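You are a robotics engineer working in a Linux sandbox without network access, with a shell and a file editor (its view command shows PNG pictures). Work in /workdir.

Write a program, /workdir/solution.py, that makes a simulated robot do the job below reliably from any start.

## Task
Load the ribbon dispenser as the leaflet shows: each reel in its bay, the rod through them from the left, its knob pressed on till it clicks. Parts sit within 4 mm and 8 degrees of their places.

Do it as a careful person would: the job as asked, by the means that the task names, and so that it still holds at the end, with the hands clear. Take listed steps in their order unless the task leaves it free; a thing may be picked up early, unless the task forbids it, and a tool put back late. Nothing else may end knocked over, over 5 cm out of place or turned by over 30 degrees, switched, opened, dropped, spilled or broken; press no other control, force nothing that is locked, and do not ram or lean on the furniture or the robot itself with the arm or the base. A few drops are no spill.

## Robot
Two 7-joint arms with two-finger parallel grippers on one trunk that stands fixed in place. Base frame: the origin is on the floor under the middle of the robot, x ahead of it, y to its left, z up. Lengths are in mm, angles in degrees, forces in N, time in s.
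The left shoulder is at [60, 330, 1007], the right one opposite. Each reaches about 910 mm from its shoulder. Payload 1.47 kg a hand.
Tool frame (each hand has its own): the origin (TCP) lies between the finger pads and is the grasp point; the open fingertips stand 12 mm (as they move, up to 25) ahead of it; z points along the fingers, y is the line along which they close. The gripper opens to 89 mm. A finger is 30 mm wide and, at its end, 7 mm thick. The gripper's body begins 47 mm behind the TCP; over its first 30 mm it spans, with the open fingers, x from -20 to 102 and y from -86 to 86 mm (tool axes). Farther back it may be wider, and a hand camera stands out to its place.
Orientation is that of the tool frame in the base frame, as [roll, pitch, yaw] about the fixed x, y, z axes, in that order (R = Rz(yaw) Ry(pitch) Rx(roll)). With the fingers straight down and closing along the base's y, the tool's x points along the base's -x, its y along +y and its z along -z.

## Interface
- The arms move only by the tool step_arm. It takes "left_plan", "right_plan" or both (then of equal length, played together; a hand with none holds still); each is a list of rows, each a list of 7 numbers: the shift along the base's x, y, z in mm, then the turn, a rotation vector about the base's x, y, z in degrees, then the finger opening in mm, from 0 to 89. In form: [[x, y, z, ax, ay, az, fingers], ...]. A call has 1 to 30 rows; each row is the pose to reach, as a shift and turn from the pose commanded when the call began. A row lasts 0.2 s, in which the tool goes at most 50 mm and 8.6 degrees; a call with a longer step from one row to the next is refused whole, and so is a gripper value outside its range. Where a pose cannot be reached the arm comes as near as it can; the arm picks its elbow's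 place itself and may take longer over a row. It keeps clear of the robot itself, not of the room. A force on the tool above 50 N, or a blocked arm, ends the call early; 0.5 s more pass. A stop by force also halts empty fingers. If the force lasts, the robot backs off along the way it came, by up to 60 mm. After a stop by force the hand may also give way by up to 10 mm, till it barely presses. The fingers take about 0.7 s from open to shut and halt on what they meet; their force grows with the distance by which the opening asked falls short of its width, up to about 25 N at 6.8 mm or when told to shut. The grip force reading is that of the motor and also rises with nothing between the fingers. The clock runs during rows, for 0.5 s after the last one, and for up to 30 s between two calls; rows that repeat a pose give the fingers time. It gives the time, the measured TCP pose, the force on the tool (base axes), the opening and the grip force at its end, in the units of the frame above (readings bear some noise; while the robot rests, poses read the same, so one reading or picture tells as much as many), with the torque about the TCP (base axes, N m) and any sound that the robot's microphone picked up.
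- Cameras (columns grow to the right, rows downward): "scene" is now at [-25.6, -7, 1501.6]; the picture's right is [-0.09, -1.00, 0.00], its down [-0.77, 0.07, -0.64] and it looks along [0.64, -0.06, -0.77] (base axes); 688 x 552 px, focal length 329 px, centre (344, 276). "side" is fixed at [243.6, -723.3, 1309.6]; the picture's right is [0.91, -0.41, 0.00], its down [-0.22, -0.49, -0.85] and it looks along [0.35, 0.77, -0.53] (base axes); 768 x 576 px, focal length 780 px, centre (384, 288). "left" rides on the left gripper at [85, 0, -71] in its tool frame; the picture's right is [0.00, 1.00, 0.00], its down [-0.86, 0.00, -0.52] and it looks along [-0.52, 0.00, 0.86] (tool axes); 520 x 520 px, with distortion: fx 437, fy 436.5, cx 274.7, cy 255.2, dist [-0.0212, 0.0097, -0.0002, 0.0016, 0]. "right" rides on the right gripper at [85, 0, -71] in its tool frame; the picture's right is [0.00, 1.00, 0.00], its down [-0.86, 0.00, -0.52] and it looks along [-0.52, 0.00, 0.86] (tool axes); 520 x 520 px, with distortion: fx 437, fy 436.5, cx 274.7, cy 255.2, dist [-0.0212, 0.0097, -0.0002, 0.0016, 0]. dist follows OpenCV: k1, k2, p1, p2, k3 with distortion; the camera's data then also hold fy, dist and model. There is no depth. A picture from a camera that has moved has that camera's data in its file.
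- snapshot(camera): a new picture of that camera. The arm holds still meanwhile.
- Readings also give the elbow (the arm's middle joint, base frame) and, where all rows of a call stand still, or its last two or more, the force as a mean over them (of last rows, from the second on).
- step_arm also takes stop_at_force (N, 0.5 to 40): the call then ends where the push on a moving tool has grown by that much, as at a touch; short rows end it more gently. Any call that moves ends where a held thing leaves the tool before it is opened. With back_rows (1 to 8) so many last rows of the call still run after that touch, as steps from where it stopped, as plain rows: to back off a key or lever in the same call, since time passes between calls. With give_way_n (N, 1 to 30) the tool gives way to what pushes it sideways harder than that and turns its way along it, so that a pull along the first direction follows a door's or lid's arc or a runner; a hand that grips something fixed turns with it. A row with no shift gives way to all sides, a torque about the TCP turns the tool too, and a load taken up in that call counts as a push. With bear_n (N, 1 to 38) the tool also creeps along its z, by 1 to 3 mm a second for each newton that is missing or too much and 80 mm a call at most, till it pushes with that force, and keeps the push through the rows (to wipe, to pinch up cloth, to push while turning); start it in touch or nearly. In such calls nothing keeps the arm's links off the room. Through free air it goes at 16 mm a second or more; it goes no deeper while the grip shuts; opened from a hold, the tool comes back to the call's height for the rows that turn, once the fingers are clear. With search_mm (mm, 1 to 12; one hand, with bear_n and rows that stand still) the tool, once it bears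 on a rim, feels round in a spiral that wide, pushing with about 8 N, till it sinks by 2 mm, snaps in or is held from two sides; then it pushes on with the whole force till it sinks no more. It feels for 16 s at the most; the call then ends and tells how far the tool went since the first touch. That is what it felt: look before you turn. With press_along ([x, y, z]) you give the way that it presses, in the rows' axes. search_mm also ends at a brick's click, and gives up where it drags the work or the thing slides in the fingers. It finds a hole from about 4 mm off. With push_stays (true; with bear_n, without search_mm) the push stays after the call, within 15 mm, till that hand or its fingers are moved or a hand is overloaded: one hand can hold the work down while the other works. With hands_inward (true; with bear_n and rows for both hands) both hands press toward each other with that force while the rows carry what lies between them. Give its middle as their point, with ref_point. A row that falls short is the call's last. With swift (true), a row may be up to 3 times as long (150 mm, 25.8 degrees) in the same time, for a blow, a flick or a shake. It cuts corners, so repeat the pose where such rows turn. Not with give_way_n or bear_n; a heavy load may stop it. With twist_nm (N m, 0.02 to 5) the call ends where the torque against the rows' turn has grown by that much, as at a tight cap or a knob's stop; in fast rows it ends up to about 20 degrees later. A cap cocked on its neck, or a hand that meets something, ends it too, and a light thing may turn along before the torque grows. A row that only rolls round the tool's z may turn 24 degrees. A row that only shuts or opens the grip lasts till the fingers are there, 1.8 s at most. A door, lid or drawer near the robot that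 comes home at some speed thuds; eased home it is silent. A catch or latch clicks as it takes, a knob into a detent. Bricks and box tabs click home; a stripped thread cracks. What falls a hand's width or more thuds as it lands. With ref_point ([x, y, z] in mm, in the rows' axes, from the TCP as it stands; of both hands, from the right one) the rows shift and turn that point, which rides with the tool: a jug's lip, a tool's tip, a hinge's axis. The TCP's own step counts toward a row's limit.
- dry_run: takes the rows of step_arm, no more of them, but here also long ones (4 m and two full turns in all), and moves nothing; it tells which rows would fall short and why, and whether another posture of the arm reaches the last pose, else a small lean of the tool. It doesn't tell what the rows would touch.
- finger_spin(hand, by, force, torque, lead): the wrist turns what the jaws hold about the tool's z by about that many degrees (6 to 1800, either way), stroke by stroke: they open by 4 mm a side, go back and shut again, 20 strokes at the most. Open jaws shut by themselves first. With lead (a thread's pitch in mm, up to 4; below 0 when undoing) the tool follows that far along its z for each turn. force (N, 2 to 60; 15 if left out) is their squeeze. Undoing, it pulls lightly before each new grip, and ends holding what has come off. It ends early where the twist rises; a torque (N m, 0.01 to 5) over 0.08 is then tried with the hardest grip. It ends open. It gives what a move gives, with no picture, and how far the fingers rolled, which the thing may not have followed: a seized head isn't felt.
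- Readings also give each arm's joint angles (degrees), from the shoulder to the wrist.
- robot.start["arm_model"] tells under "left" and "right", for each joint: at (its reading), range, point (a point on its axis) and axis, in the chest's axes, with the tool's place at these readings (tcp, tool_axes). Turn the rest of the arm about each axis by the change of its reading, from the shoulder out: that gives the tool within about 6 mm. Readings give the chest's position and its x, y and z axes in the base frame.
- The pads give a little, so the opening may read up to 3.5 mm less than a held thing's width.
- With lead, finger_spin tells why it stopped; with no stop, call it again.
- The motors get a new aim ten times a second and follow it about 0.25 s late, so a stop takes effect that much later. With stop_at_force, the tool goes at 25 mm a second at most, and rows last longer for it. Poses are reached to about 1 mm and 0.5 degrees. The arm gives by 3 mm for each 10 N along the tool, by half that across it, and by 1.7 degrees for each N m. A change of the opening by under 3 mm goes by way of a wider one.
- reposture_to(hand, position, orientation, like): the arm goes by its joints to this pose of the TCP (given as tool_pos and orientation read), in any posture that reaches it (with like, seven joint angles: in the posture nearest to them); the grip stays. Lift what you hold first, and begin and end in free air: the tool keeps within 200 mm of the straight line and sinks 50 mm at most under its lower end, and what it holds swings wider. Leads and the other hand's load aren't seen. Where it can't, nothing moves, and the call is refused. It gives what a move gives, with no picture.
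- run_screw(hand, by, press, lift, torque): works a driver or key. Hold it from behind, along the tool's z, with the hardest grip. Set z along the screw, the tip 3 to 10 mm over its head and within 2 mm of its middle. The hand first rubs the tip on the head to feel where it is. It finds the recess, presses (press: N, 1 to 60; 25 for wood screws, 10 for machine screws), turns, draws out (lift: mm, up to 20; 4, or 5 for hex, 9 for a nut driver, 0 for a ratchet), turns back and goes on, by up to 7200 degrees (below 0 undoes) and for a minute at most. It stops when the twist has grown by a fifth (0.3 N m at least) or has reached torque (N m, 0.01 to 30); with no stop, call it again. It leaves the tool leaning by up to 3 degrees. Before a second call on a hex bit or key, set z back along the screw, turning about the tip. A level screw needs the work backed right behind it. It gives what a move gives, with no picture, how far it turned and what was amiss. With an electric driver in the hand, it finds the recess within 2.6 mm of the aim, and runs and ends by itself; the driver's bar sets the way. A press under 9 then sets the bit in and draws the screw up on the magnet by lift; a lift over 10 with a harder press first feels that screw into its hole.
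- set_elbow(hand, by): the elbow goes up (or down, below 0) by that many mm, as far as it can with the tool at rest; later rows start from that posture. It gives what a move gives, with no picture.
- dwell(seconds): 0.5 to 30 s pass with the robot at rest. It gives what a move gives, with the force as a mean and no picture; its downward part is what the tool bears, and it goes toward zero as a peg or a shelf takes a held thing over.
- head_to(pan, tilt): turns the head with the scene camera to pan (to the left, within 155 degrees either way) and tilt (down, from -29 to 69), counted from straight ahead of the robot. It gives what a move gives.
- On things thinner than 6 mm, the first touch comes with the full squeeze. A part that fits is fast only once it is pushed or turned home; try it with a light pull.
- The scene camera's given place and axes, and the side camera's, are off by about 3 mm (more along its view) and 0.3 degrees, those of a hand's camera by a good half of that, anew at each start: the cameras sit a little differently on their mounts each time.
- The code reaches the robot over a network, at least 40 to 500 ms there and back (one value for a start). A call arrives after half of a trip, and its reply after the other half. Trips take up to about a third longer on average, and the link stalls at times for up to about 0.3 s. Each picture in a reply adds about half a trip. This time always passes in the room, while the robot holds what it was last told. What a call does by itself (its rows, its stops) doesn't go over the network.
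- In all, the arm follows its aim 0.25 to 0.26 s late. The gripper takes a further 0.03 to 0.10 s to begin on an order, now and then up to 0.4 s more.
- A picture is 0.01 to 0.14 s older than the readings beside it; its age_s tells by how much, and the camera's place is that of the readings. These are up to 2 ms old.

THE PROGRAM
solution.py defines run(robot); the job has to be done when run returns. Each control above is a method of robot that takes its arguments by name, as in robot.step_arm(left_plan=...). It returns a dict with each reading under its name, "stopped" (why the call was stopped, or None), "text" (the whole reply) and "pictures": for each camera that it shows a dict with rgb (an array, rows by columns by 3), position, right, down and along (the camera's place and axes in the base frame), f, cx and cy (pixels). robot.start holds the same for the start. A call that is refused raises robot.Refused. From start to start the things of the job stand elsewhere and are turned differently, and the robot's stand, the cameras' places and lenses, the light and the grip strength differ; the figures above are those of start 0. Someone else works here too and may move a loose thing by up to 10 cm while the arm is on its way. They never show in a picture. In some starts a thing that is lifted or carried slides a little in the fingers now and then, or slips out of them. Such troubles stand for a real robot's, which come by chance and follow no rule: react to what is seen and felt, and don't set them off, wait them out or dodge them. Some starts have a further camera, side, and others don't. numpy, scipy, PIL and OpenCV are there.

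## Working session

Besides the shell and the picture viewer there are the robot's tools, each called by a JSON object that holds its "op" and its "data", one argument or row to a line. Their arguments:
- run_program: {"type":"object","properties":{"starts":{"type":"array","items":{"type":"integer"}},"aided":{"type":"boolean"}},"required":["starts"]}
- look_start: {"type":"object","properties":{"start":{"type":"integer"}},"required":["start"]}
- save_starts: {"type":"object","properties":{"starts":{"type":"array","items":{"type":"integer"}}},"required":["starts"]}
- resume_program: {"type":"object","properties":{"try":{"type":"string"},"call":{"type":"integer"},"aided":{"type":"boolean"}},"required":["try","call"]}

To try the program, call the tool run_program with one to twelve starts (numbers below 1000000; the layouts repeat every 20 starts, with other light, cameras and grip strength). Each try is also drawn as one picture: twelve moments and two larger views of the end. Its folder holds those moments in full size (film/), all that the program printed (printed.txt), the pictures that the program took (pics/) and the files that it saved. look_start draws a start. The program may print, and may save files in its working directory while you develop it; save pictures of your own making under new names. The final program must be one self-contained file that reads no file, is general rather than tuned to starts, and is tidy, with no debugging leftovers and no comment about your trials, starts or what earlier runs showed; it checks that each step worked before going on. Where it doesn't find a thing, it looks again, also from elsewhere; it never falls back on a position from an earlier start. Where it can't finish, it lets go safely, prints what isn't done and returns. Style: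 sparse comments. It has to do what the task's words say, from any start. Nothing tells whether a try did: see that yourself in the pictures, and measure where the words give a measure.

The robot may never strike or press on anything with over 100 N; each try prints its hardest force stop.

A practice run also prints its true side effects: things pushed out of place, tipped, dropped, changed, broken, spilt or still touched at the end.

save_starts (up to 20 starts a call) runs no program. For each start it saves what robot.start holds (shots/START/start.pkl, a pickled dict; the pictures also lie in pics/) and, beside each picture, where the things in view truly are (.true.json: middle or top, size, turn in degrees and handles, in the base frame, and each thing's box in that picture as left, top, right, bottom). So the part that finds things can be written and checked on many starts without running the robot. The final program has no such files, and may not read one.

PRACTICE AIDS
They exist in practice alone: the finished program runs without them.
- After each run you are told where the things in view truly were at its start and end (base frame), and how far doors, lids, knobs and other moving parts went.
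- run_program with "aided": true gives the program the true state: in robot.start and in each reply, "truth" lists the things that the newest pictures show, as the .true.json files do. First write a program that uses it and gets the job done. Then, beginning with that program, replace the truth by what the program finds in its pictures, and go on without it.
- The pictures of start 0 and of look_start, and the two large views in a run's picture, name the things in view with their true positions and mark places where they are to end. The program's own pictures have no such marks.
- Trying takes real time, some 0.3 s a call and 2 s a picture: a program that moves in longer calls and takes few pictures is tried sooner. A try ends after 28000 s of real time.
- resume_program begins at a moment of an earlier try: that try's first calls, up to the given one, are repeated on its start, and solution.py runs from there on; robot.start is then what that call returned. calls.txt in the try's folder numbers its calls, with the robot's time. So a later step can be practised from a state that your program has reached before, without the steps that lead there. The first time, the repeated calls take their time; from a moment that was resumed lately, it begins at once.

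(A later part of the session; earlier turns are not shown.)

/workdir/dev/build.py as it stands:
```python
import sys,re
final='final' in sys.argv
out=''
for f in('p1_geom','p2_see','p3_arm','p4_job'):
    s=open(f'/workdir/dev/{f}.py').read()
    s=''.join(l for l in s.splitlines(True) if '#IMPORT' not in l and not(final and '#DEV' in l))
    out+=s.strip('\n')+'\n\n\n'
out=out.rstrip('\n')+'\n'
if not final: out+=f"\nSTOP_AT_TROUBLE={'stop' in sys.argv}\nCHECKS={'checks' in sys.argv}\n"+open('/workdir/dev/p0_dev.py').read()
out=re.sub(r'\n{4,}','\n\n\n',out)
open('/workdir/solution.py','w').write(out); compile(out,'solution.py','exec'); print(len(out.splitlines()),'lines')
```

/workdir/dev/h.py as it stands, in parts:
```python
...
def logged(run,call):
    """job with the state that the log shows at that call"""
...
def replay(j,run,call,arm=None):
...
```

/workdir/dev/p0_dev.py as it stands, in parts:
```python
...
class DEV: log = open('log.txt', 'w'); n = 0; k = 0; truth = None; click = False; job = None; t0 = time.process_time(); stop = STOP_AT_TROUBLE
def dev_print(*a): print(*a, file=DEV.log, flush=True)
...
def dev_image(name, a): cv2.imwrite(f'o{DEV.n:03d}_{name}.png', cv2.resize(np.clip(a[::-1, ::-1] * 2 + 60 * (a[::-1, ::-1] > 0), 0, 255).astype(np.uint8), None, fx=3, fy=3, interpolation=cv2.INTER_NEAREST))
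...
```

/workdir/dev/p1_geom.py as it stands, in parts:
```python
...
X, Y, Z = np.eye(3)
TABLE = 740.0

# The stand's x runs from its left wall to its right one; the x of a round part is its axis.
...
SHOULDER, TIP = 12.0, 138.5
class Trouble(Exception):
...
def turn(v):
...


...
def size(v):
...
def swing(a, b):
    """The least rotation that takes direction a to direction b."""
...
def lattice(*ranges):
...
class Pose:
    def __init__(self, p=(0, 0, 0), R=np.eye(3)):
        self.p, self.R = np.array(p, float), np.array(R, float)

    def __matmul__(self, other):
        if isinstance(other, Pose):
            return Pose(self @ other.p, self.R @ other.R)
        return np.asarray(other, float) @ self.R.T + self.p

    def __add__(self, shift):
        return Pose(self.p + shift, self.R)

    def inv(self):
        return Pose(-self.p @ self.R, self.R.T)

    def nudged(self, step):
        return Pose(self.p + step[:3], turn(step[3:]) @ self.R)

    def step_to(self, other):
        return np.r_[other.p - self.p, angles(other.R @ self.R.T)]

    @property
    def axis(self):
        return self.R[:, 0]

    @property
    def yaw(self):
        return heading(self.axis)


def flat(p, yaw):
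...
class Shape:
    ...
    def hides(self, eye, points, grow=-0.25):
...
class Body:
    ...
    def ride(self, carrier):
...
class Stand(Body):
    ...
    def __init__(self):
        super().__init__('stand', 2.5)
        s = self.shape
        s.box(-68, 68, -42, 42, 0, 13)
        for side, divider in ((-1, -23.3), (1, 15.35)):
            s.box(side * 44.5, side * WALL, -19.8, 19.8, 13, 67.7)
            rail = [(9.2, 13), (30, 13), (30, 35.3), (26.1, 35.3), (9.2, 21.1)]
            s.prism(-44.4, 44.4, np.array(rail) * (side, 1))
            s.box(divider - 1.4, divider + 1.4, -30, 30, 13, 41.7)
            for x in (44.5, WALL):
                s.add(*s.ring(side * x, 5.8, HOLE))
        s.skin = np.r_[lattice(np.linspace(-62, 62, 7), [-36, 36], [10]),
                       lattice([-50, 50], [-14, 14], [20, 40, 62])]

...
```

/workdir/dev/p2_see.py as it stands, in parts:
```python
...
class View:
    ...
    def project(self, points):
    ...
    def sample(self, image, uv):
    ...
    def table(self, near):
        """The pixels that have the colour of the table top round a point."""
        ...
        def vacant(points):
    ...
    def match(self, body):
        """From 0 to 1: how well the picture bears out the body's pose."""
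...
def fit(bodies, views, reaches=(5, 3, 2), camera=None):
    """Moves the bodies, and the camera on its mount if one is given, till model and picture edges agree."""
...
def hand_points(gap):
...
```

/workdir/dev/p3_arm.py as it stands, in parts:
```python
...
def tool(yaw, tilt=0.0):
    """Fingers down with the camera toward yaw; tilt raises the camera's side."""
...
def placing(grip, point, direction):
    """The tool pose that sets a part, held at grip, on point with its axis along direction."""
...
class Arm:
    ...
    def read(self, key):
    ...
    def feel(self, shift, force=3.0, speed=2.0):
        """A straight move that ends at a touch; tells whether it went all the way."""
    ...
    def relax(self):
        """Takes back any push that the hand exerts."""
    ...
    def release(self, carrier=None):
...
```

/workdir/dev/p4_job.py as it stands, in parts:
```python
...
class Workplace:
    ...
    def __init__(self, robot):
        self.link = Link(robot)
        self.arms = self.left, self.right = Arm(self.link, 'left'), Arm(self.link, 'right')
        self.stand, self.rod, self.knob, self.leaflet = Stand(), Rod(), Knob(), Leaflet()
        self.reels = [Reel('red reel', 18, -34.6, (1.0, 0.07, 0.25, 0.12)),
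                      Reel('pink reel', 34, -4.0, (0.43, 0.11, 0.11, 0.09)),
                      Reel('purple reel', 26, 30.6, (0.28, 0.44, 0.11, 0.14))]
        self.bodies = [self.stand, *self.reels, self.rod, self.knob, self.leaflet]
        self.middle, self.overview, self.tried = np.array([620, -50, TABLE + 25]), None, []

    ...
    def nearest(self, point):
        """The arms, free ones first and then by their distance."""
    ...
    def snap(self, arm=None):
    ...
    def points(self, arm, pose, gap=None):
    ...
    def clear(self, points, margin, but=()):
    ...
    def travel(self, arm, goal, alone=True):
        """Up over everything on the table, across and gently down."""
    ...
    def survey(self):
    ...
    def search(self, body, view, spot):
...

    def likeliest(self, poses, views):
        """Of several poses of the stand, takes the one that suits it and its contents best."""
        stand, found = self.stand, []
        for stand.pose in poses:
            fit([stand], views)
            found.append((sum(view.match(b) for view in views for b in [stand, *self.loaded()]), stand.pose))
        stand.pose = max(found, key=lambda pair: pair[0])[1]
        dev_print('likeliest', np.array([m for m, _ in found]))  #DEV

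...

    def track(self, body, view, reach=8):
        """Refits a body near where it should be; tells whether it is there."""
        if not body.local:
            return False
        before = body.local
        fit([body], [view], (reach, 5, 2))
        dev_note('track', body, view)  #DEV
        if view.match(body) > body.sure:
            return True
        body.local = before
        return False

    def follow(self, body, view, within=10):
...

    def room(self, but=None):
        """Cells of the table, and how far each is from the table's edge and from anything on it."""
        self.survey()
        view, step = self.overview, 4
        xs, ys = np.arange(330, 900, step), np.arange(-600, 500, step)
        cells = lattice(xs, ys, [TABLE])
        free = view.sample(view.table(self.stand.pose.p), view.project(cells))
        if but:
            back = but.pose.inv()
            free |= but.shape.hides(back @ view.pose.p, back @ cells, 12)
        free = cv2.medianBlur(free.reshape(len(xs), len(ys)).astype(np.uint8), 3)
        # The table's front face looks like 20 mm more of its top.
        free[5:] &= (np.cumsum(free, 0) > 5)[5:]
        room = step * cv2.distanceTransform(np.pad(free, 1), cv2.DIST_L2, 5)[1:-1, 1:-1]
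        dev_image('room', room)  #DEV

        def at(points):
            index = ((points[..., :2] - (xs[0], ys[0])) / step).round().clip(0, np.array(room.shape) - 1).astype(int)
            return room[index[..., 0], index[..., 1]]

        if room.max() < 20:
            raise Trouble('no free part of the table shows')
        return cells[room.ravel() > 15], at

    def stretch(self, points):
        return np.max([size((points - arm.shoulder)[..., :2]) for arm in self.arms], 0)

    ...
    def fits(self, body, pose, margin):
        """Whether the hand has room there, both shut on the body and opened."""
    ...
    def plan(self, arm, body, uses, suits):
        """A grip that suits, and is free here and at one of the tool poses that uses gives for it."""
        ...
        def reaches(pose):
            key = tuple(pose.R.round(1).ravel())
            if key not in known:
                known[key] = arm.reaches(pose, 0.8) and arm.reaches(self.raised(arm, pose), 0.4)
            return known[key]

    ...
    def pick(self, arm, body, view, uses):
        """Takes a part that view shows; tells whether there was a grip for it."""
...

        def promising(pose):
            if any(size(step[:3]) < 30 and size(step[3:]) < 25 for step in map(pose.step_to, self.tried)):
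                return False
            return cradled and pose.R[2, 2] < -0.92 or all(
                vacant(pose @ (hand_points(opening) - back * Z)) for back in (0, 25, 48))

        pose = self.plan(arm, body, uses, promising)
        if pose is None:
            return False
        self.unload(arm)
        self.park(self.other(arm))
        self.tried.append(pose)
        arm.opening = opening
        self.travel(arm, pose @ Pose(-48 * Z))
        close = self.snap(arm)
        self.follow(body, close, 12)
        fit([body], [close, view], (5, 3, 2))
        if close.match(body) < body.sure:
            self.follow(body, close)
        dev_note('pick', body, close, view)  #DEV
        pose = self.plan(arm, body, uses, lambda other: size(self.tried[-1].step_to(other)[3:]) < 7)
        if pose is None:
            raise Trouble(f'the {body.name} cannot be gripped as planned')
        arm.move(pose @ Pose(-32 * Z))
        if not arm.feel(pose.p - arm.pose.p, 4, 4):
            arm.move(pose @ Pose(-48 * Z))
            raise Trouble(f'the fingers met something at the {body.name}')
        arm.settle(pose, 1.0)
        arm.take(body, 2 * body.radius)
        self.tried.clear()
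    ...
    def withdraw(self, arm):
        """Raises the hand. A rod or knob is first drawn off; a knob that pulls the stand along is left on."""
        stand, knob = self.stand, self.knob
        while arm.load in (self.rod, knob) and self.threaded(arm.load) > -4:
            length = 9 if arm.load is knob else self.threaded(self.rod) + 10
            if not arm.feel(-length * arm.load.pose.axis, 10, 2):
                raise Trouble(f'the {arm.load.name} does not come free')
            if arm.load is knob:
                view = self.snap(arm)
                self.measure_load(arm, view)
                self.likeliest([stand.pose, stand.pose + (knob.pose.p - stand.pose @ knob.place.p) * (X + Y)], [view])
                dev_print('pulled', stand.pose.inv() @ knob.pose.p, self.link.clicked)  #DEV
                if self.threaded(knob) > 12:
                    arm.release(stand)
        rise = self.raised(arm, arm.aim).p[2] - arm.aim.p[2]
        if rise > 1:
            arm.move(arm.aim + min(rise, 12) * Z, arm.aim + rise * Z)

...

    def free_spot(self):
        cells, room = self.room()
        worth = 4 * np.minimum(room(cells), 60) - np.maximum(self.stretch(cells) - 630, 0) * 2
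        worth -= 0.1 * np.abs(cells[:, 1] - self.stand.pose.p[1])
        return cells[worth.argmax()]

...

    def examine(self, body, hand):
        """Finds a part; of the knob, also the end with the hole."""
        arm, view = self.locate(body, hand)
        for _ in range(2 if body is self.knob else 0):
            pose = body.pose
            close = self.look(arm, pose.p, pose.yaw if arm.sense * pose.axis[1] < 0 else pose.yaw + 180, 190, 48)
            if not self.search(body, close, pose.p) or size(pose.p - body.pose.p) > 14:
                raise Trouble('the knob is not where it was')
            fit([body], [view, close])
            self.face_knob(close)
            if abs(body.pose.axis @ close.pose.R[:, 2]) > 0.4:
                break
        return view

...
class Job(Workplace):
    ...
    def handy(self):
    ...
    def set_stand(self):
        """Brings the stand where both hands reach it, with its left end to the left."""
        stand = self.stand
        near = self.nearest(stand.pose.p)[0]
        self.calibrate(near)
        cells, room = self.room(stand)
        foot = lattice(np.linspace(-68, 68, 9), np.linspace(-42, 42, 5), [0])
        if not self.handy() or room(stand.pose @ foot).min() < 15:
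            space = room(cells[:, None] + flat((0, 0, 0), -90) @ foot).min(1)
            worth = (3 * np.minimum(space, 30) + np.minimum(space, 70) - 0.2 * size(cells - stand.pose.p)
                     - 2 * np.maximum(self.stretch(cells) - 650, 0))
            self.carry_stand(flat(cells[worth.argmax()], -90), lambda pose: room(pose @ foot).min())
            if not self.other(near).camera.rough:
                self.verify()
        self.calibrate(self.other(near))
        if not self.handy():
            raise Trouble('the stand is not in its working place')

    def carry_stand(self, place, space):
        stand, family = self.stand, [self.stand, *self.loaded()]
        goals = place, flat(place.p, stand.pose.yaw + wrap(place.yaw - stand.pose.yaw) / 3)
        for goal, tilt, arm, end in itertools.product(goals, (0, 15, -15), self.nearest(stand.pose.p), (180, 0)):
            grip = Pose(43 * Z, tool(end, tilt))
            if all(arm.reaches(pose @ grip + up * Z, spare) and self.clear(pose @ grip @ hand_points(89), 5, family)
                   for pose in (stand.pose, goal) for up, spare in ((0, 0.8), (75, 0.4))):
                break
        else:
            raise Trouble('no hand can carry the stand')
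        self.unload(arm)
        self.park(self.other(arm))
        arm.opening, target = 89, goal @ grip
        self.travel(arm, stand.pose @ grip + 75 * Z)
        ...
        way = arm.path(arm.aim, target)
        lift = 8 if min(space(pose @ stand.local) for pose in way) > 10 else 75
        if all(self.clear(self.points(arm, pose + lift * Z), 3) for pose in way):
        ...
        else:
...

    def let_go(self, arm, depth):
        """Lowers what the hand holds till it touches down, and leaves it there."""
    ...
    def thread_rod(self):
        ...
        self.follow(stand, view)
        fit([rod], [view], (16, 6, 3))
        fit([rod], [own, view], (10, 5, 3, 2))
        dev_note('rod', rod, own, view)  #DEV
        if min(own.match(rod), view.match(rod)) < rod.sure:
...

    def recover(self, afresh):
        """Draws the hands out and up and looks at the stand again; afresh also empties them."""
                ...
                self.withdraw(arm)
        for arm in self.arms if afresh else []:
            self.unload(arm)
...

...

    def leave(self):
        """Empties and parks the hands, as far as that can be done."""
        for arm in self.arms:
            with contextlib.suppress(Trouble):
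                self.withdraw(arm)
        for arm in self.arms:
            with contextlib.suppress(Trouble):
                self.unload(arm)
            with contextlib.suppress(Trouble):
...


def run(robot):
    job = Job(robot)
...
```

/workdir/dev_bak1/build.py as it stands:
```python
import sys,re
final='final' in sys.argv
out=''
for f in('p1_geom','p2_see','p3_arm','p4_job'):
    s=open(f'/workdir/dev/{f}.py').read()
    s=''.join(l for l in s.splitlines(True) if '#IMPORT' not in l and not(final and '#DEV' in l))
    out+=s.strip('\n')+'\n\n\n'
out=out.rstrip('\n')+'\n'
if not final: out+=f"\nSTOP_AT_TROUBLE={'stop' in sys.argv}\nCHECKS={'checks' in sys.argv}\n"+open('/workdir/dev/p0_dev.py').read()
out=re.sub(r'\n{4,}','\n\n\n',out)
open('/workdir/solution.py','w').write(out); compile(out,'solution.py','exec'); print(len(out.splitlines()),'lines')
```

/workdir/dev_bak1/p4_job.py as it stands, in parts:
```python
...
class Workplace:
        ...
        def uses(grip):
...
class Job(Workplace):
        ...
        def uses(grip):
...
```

```bash
cd /workdir; python - <<'EOF'
p='dev/p4_job.py'; s=open(p).read()
def rep(a,b,n=1):
    global s
    assert s.count(a)==n,(a,s.count(a)); s=s.replace(a,b)
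def block(a,b,new):
    global s
    i=s.index(a); k=s.index(b,i); s=s[:i]+new+s[k:]

block("    def likeliest(self, poses, views):","    def track(self",'''    def likeliest(self, body, poses, views):
        """Of several poses of a body, takes the one that suits it and its contents best."""
        family, found = [b for b in self.bodies if body in (b, b.carrier)], []
        for body.pose in poses:
            fit([body], views)
            found.append((sum(view.match(b) for view in views for b in family), body.pose))
        body.pose = max(found, key=lambda pair: pair[0])[1]
        dev_print('likeliest', np.array([m for m, _ in found]))  #DEV

    def orient(self, views):
        self.likeliest(self.stand, [self.stand.pose @ flat((0, 0, 0), yaw) for yaw in (0, 180)], views)

''')
rep("self.likeliest([stand.pose, stand.pose + (knob.pose.p - stand.pose @ knob.place.p) * (X + Y)], [view])",
    "dragged = stand.pose + (knob.pose.p - stand.pose @ knob.place.p) * (X + Y)\n                self.likeliest(stand, [stand.pose, dragged], [view])")
rep('''        fit([rod], [view], (16, 6, 3))
        fit([rod], [own, view], (10, 5, 3, 2))
''','''        droops = [Pose(rod.pose.p, turn(pitch * arm.pose.R[:, 1]) @ rod.pose.R) for pitch in range(-6, 7, 2)]
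        self.likeliest(rod, droops, [own, view])
''')
rep("key = tuple(pose.R.round(1).ravel())","key = (*pose.R.round(1).ravel(), *pose.p // 50)")

block("        def promising(pose):","        if pose is None:\n            return False",'''        def roomy(pose):
            return cradled and pose.R[2, 2] < -0.92 or all(
                vacant(pose @ (hand_points(opening) - back * Z)) for back in (0, 25, 48))

        pose = self.plan(arm, body, uses, lambda pose: not any(pose.near(t, 30, 25) for t in self.tried) and roomy(pose))
''')
rep('''        close = self.snap(arm)
        self.follow(body, close, 12)
        fit([body], [close, view], (5, 3, 2))''','''        close, before = self.snap(arm), body.pose
        self.follow(body, close, 12)
        fit([body], [close, view], (5, 3, 2))''')
rep('''        pose = self.plan(arm, body, uses, lambda other: size(self.tried[-1].step_to(other)[3:]) < 7)
''','''        pose = self.plan(arm, body, uses, functools.partial((pose + (body.pose.p - before.p)).near, mm=6, degrees=8))
''')

block("    def free_spot(self):","    def examine(self",'''    def free_spots(self):
        """Free places that both hands reach, the roomiest first."""
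        cells, spots = self.room(), []
        worth = 4 * np.minimum(self.space(cells), 55) - 3 * np.maximum(self.stretch(cells) - 685, 0)
        worth -= 0.1 * self.stretch(cells)
        for _ in range(4):
            spots.append(cells[worth.argmax()])
            worth[size(cells - spots[-1]) < 30] -= 1000
        return spots

    def on_side(self, body, spots, grip):
        yaws = (-90, -60, -120, 90, 60, 120) if body is self.rod else (20, 50, -10, 90, -50, -90, 130)
        poses = [placing(grip, spot + (body.radius + 0.5) * Z, turn(yaw * Z) @ X) for spot in spots for yaw in yaws]
        return [pose for pose in poses if self.space(pose @ grip @ body.shape.skin).min() > 8]

    def on_end(self, body, spots, grip):
        turns = [swing(R @ grip.axis, np.sign(R[2] @ grip.axis) * Z) @ R for R in map(tool, (0, 90, -90))]
        return [Pose(spot + (body.grip[1] + 1) * Z - R @ grip.p, R)
                for spot in spots for R in turns if body is not self.rod]

    def unload(self, arm, spots=None):
        """Lays what the hand holds on the table: on its side, on end or else as it hangs."""
        body = arm.load
        if not body:
            return
        spots = spots or self.free_spots()
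        self.track(body, self.snap(arm), 14)
        hanging = [Pose(spot, tool(yaw)) for spot in spots for yaw in (0, 90, -90)]
        hanging = [pose + (TABLE + 1 - self.points(arm, pose)[:, 2].min()) * Z for pose in hanging]
        for pose in self.on_side(body, spots, body.local) + self.on_end(body, spots, body.local) + hanging:
            if arm.reaches(pose, 0.5) and self.fits(body, pose, 0) and self.clear(self.points(arm, pose + 5 * Z), 2):
                self.travel(arm, pose + 15 * Z)
                if arm.feel(-11 * Z):
                    arm.feel(-8 * Z, 1.8, 0.6)
                arm.relax()
                arm.release()
                return self.withdraw(arm)
        raise Trouble(f'there is no place to put the {body.name} down')

    def fetch(self, body, arms, uses):
        """Has one of arms hold a part for one of its uses, if need be by way of the table; gives both."""
        for _ in range(4):
            spots = None
            if not body.carrier:
                view = self.examine(body, arms[0])
                if not any(self.pick(arm, body, view, uses) for arm in arms):
                    spots = self.free_spots()
                    if not any(self.pick(arm, body, view, functools.partial(lay, body, spots))
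                               for lay in (self.on_side, self.on_end) for arm in self.nearest(body.pose.p)):
                        self.tried.clear()
                        break
            arm = body.carrier
            for n, pose in enumerate(uses(body.local) if arm in arms else []):
                if arm.reaches(pose, 0.5) and self.fits(body, pose, 0):
                    return arm, n
            self.unload(arm, spots)
        raise Trouble(f'no hand can grip the {body.name}')

''')
block("    def room(self, but=None):","    def stretch(",'''    def room(self, but=None):
        """Maps how far each cell of the table is from its edge and from anything on it; gives the free cells."""
        self.survey()
        view, cells = self.overview, lattice(*GRID, [TABLE])
        free = view.sample(view.table(self.stand.pose.p), view.project(cells))
        if but:
            back = but.pose.inv()
            free |= but.shape.hides(back @ view.pose.p, back @ cells, 12)
        free = cv2.medianBlur(free.reshape(len(GRID[0]), -1).astype(np.uint8), 3)
        # The table's front face looks like 20 mm more of its top.
        free[5:] &= (np.cumsum(free, 0) > 5)[5:]
        self.map = CELL * cv2.distanceTransform(np.pad(free, 1), cv2.DIST_L2, 5)[1:-1, 1:-1]
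        dev_image('room', self.map)  #DEV
        if self.map.max() < 20:
            raise Trouble('no free part of the table shows')
        return cells[self.map.ravel() > 15]

    def space(self, points):
        return self.map[tuple(np.searchsorted(GRID[i][:-1], points[..., i] - CELL / 2) for i in (0, 1))]

''')
rep("self.middle, self.overview, self.tried = np.array([620, -50, TABLE + 25]), None, []","self.middle, self.overview, self.map, self.tried = np.array([620, -50, TABLE + 25]), None, None, []")
rep('''        cells, room = self.room(stand)
        foot = lattice(np.linspace(-68, 68, 9), np.linspace(-42, 42, 5), [0])
        if not self.handy() or room(stand.pose @ foot).min() < 15:
            space = room(cells[:, None] + flat((0, 0, 0), -90) @ foot).min(1)
''','''        cells = self.room(stand)
        if not self.handy() or self.space(stand.pose @ stand.foot).min() < 15:
            space = self.space(cells[:, None] + flat((0, 0, 0), -90) @ stand.foot).min(1)
''')
rep("self.carry_stand(flat(cells[worth.argmax()], -90), lambda pose: room(pose @ foot).min())","self.carry_stand(flat(cells[worth.argmax()], -90))")
rep("def carry_stand(self, place, space):","def carry_stand(self, place):")
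rep("lift = 8 if min(space(pose @ stand.local) for pose in way) > 10 else 75","lift = 8 if min(self.space(pose @ stand.local @ stand.foot).min() for pose in way) > 10 else 75")

block("    def recover(self, afresh):","        for arm in self.arms if afresh",'''    def draw_out(self, arm):
        if arm.load is self.stand:
            self.let_go(arm, arm.pose.p[2] - TABLE - 35)
        else:
            self.withdraw(arm)

    def recover(self, afresh):
        """Draws the hands out and up and looks at the stand again; afresh also empties them."""
        for arm in self.arms:
            with contextlib.suppress(Trouble):
                arm.relax()
        for arm in self.arms:
            self.draw_out(arm)
''')
block("    def leave(self):","def run(robot)",'''    def leave(self):
        """Empties and parks the hands, as far as that can be done."""
        for step, arm in itertools.product((self.draw_out, self.unload, self.park), self.arms):
            with contextlib.suppress(Trouble):
                step(arm)


''')
open(p,'w').write(s)

p='dev/p1_geom.py'; s=open(p).read()
rep("TABLE = 740.0\n","TABLE, CELL = 740.0, 4\nGRID = np.arange(330, 900, CELL), np.arange(-600, 500, CELL)\n")
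rep('''    @property
    def axis(self):''','''    def near(self, other, mm, degrees):
        step = self.step_to(other)
        return size(step[:3]) < mm and size(step[3:]) < degrees

    @property
    def axis(self):''')
rep('''        s.skin = np.r_[lattice(np.linspace(-62, 62, 7), [-36, 36], [10]),''','''        self.foot = lattice(np.linspace(-68, 68, 9), np.linspace(-42, 42, 5), [0])
        s.skin = np.r_[lattice(np.linspace(-62, 62, 7), [-36, 36], [10]),''')
open(p,'w').write(s)
EOF
cat > dev/t9.py <<'EOF'
from h import *
import builtins
builtins.dev_print=print
for run,a,b in (('011_start2',215,217),('011_start4',284,286),('011_start3',None,None),('011_start1',None,None)):
    if a is None:
        L=open(f'/workdir/runs/{run}/log.txt').read().splitlines()
        i=[k for k,l in enumerate(L) if l.startswith('rod rod')][0]; b=int(L[i-3].split()[0]); a=b-2; print(L[i])
    j=logged(run,a); rod=j.rod; arm=j.left
    replay(j,run,a,arm)
    L=open(f'/workdir/runs/{run}/log.txt').read().splitlines()
    i=[k for k,l in enumerate(L) if l.startswith('rod rod')][0]
    m=re.search(r'rod \[([^\]]*)\] yaw (\S+) pitch (\S+)',L[i-2]); rod.local=Pose(np.array(m[1].split(),float),turn(float(m[2])*Z)@turn(-float(m[3])*Y))
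    own=replay(j,run,a,arm); view=replay(j,run,b,j.right); j.follow(j.stand,view)
    p0=rod.pose; t=time.time()
    droops = [Pose(rod.pose.p, turn(pitch * arm.pose.R[:, 1]) @ rod.pose.R) for pitch in range(-6, 7, 2)]
    for rod.pose in droops:
        fit([rod],[own,view]); print('  ',rod.pose.p,(rod.pose@(TIP*X)).round(1),round(own.match(rod),2),round(view.match(rod),2))
    j.likeliest(rod,droops,[own,view]); print(run,p0@(TIP*X),rod.pose@(TIP*X),rod.pose@(63*X),L[i][-40:],time.time()-t)
run='011_start3'; j=logged(run,227)
v=replay(j,run,215); j.overview=v; j.survey=lambda:None
spots=j.free_spots(); print(spots, [j.space(s) for s in spots],j.stand.pose.p)
v=replay(j,run,227,j.left); arm=j.left; body=j.knob; body.ride(arm); arm.load=body
for pose in j.on_side(body, spots, body.local)[:8]:
    print(pose.p, arm.reaches(pose, 0.5),j.right.reaches(pose), j.fits(body, pose, 0), j.clear(j.points(arm, pose + 5 * Z), 2))
EOF
python dev/t9.py | cut -c1-200
```

```text
   [562.9 206.3 791.2] [598.7  72.6 786.8] 0.64 0.62
   [562.9 206.3 791.2] [598.7  72.6 786.8] 0.64 0.62
   [562.9 206.3 791.2] [598.7  72.6 786.8] 0.64 0.62
   [562.9 206.3 791.2] [598.7  72.6 786.8] 0.64 0.62
   [562.9 206.3 791.2] [598.7  72.6 786.8] 0.64 0.62
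   [562.9 206.3 791.1] [598.6  72.5 792.5] 0.67 0.45
   [563.  206.1 790.6] [598.4  72.3 797.2] 0.53 0.33
likeliest [1.3 1.3 1.3 1.3 1.3 1.1 0.9]
011_start2 [598.7  72.7 791.2] [598.7  72.6 786.8] [579.2 145.4 789.2] .98])) ([579.0, 145.0, 789.0], 59.0, 91) 1.1015114784240723
   [618.7 206.5 793.3] [618.9  68.1 788.4] 0.58 0.57
   [618.7 206.5 793.4] [618.9  68.1 788.3] 0.57 0.57
   [618.7 206.5 793.4] [618.9  68.1 788.3] 0.57 0.57
   [618.7 206.5 793.3] [618.9  68.1 788.3] 0.57 0.57
   [618.8 207.1 792.2] [618.6  68.7 798.8] 0.5 0.42
   [618.8 207.1 792.2] [618.5  68.8 798.7] 0.5 0.42
   [618.8 207.1 792.2] [618.5  68.8 798.7] 0.5 0.42
likeliest [1.1 1.1 1.1 1.1 0.9 0.9 0.9]
011_start4 [619.   68.3 791.7] [618.9  68.1 788.4] [618.8 143.5 791.1] 71])) ([619.0, 143.0, 790.0], 113.0, 92) 1.3152844905853271
rod rod [633.54 211.13 790.74] yaw -90.06 pitch 0.30 match [0.64 0.61] ('local', array([ 7.15,  0.01, 17.61]), array([57.3 , -0.04,  0.1 ])) ([633.0, 148.0, 791.0], -83.0, 89)
   [633.4 211.9 790.2] [633.1  73.4 792.2] 0.61 0.61
   [633.3 210.8 790.8] [633.2  72.3 791.6] 0.63 0.62
   [633.3 210.8 790.8] [633.2  72.3 791.6] 0.63 0.62
   [633.3 210.8 790.8] [633.2  72.3 791.6] 0.63 0.62
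   [633.3 210.8 790.8] [633.2  72.3 791.6] 0.63 0.62
   [633.3 211.2 789.7] [633.4  73.2 801.6] 0.55 0.29
   [633.2 211.2 789.4] [633.8  73.6 804.6] 0.5 0.27
likeliest [1.2 1.2 1.2 1.2 1.2 0.8 0.8]
011_start3 [633.4  72.2 796.2] [633.2  72.3 791.6] [633.3 147.8 791.2] 1 ])) ([633.0, 148.0, 791.0], -83.0, 89) 1.1508514881134033
rod rod [529.15 223.09 789.81] yaw -89.95 pitch -1.18 match [0.56 0.67] ('local', array([ 6.24,  0.1 , 17.47]), array([57.3 , -0.25,  0.08])) ([529.0, 158.0, 789.0], 112.0, 91)
   [529.  223.  789.8] [529.   84.5 787. ] 0.57 0.67
   [528.9 223.  789.8] [529.   84.5 787. ] 0.57 0.67
   [529.  223.  789.8] [529.   84.5 787. ] 0.57 0.67
   [528.9 223.  789.8] [529.   84.5 787. ] 0.57 0.67
   [529.  223.  789.8] [529.   84.5 787. ] 0.57 0.67
   [528.9 222.5 789.7] [529.   84.  792.1] 0.58 0.41
   [529.  222.8 788.7] [528.9  84.6 797.1] 0.53 0.32
likeliest [1.2 1.2 1.2 1.2 1.2 1.  0.9]
011_start1 [529.2  83.  790.8] [529.   84.5 787. ] [529.  160.  788.6] 08])) ([529.0, 158.0, 789.0], 112.0, 91) 1.3444557189941406
[array([598., 100., 740.]), array([622., 124., 740.]), array([590., -88., 740.]), array([582.,   0., 740.])] [np.float32(32.787598), np.float32(56.0), np.float32(25.587599), np.float32(20.0)] [633.2  
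[589.3  97.  770.7] True True False False
[592.   93.  770.7] True True False False
[588.9 101.7 770.7] True True True True
[597.9  90.8 770.7] True True False False
[592.2 107.1 770.7] True True True True
[598.1 109.2 770.7] True True True True
[603.8  92.9 770.7] True True False True
[613.3 121.  770.7] True False False False
```

```bash
cd /workdir; sed -i 's/3 \* np.maximum(self.stretch(cells) - 685, 0)/3 * np.maximum(self.stretch(cells) - 700, 0)/' dev/p4_job.py; python dev/build.py && python -m py_compile solution.py && python -m pyflakes solution.py 2>&1 | head
```

```text
1494 lines
python3.13: No module named pyflakes
```

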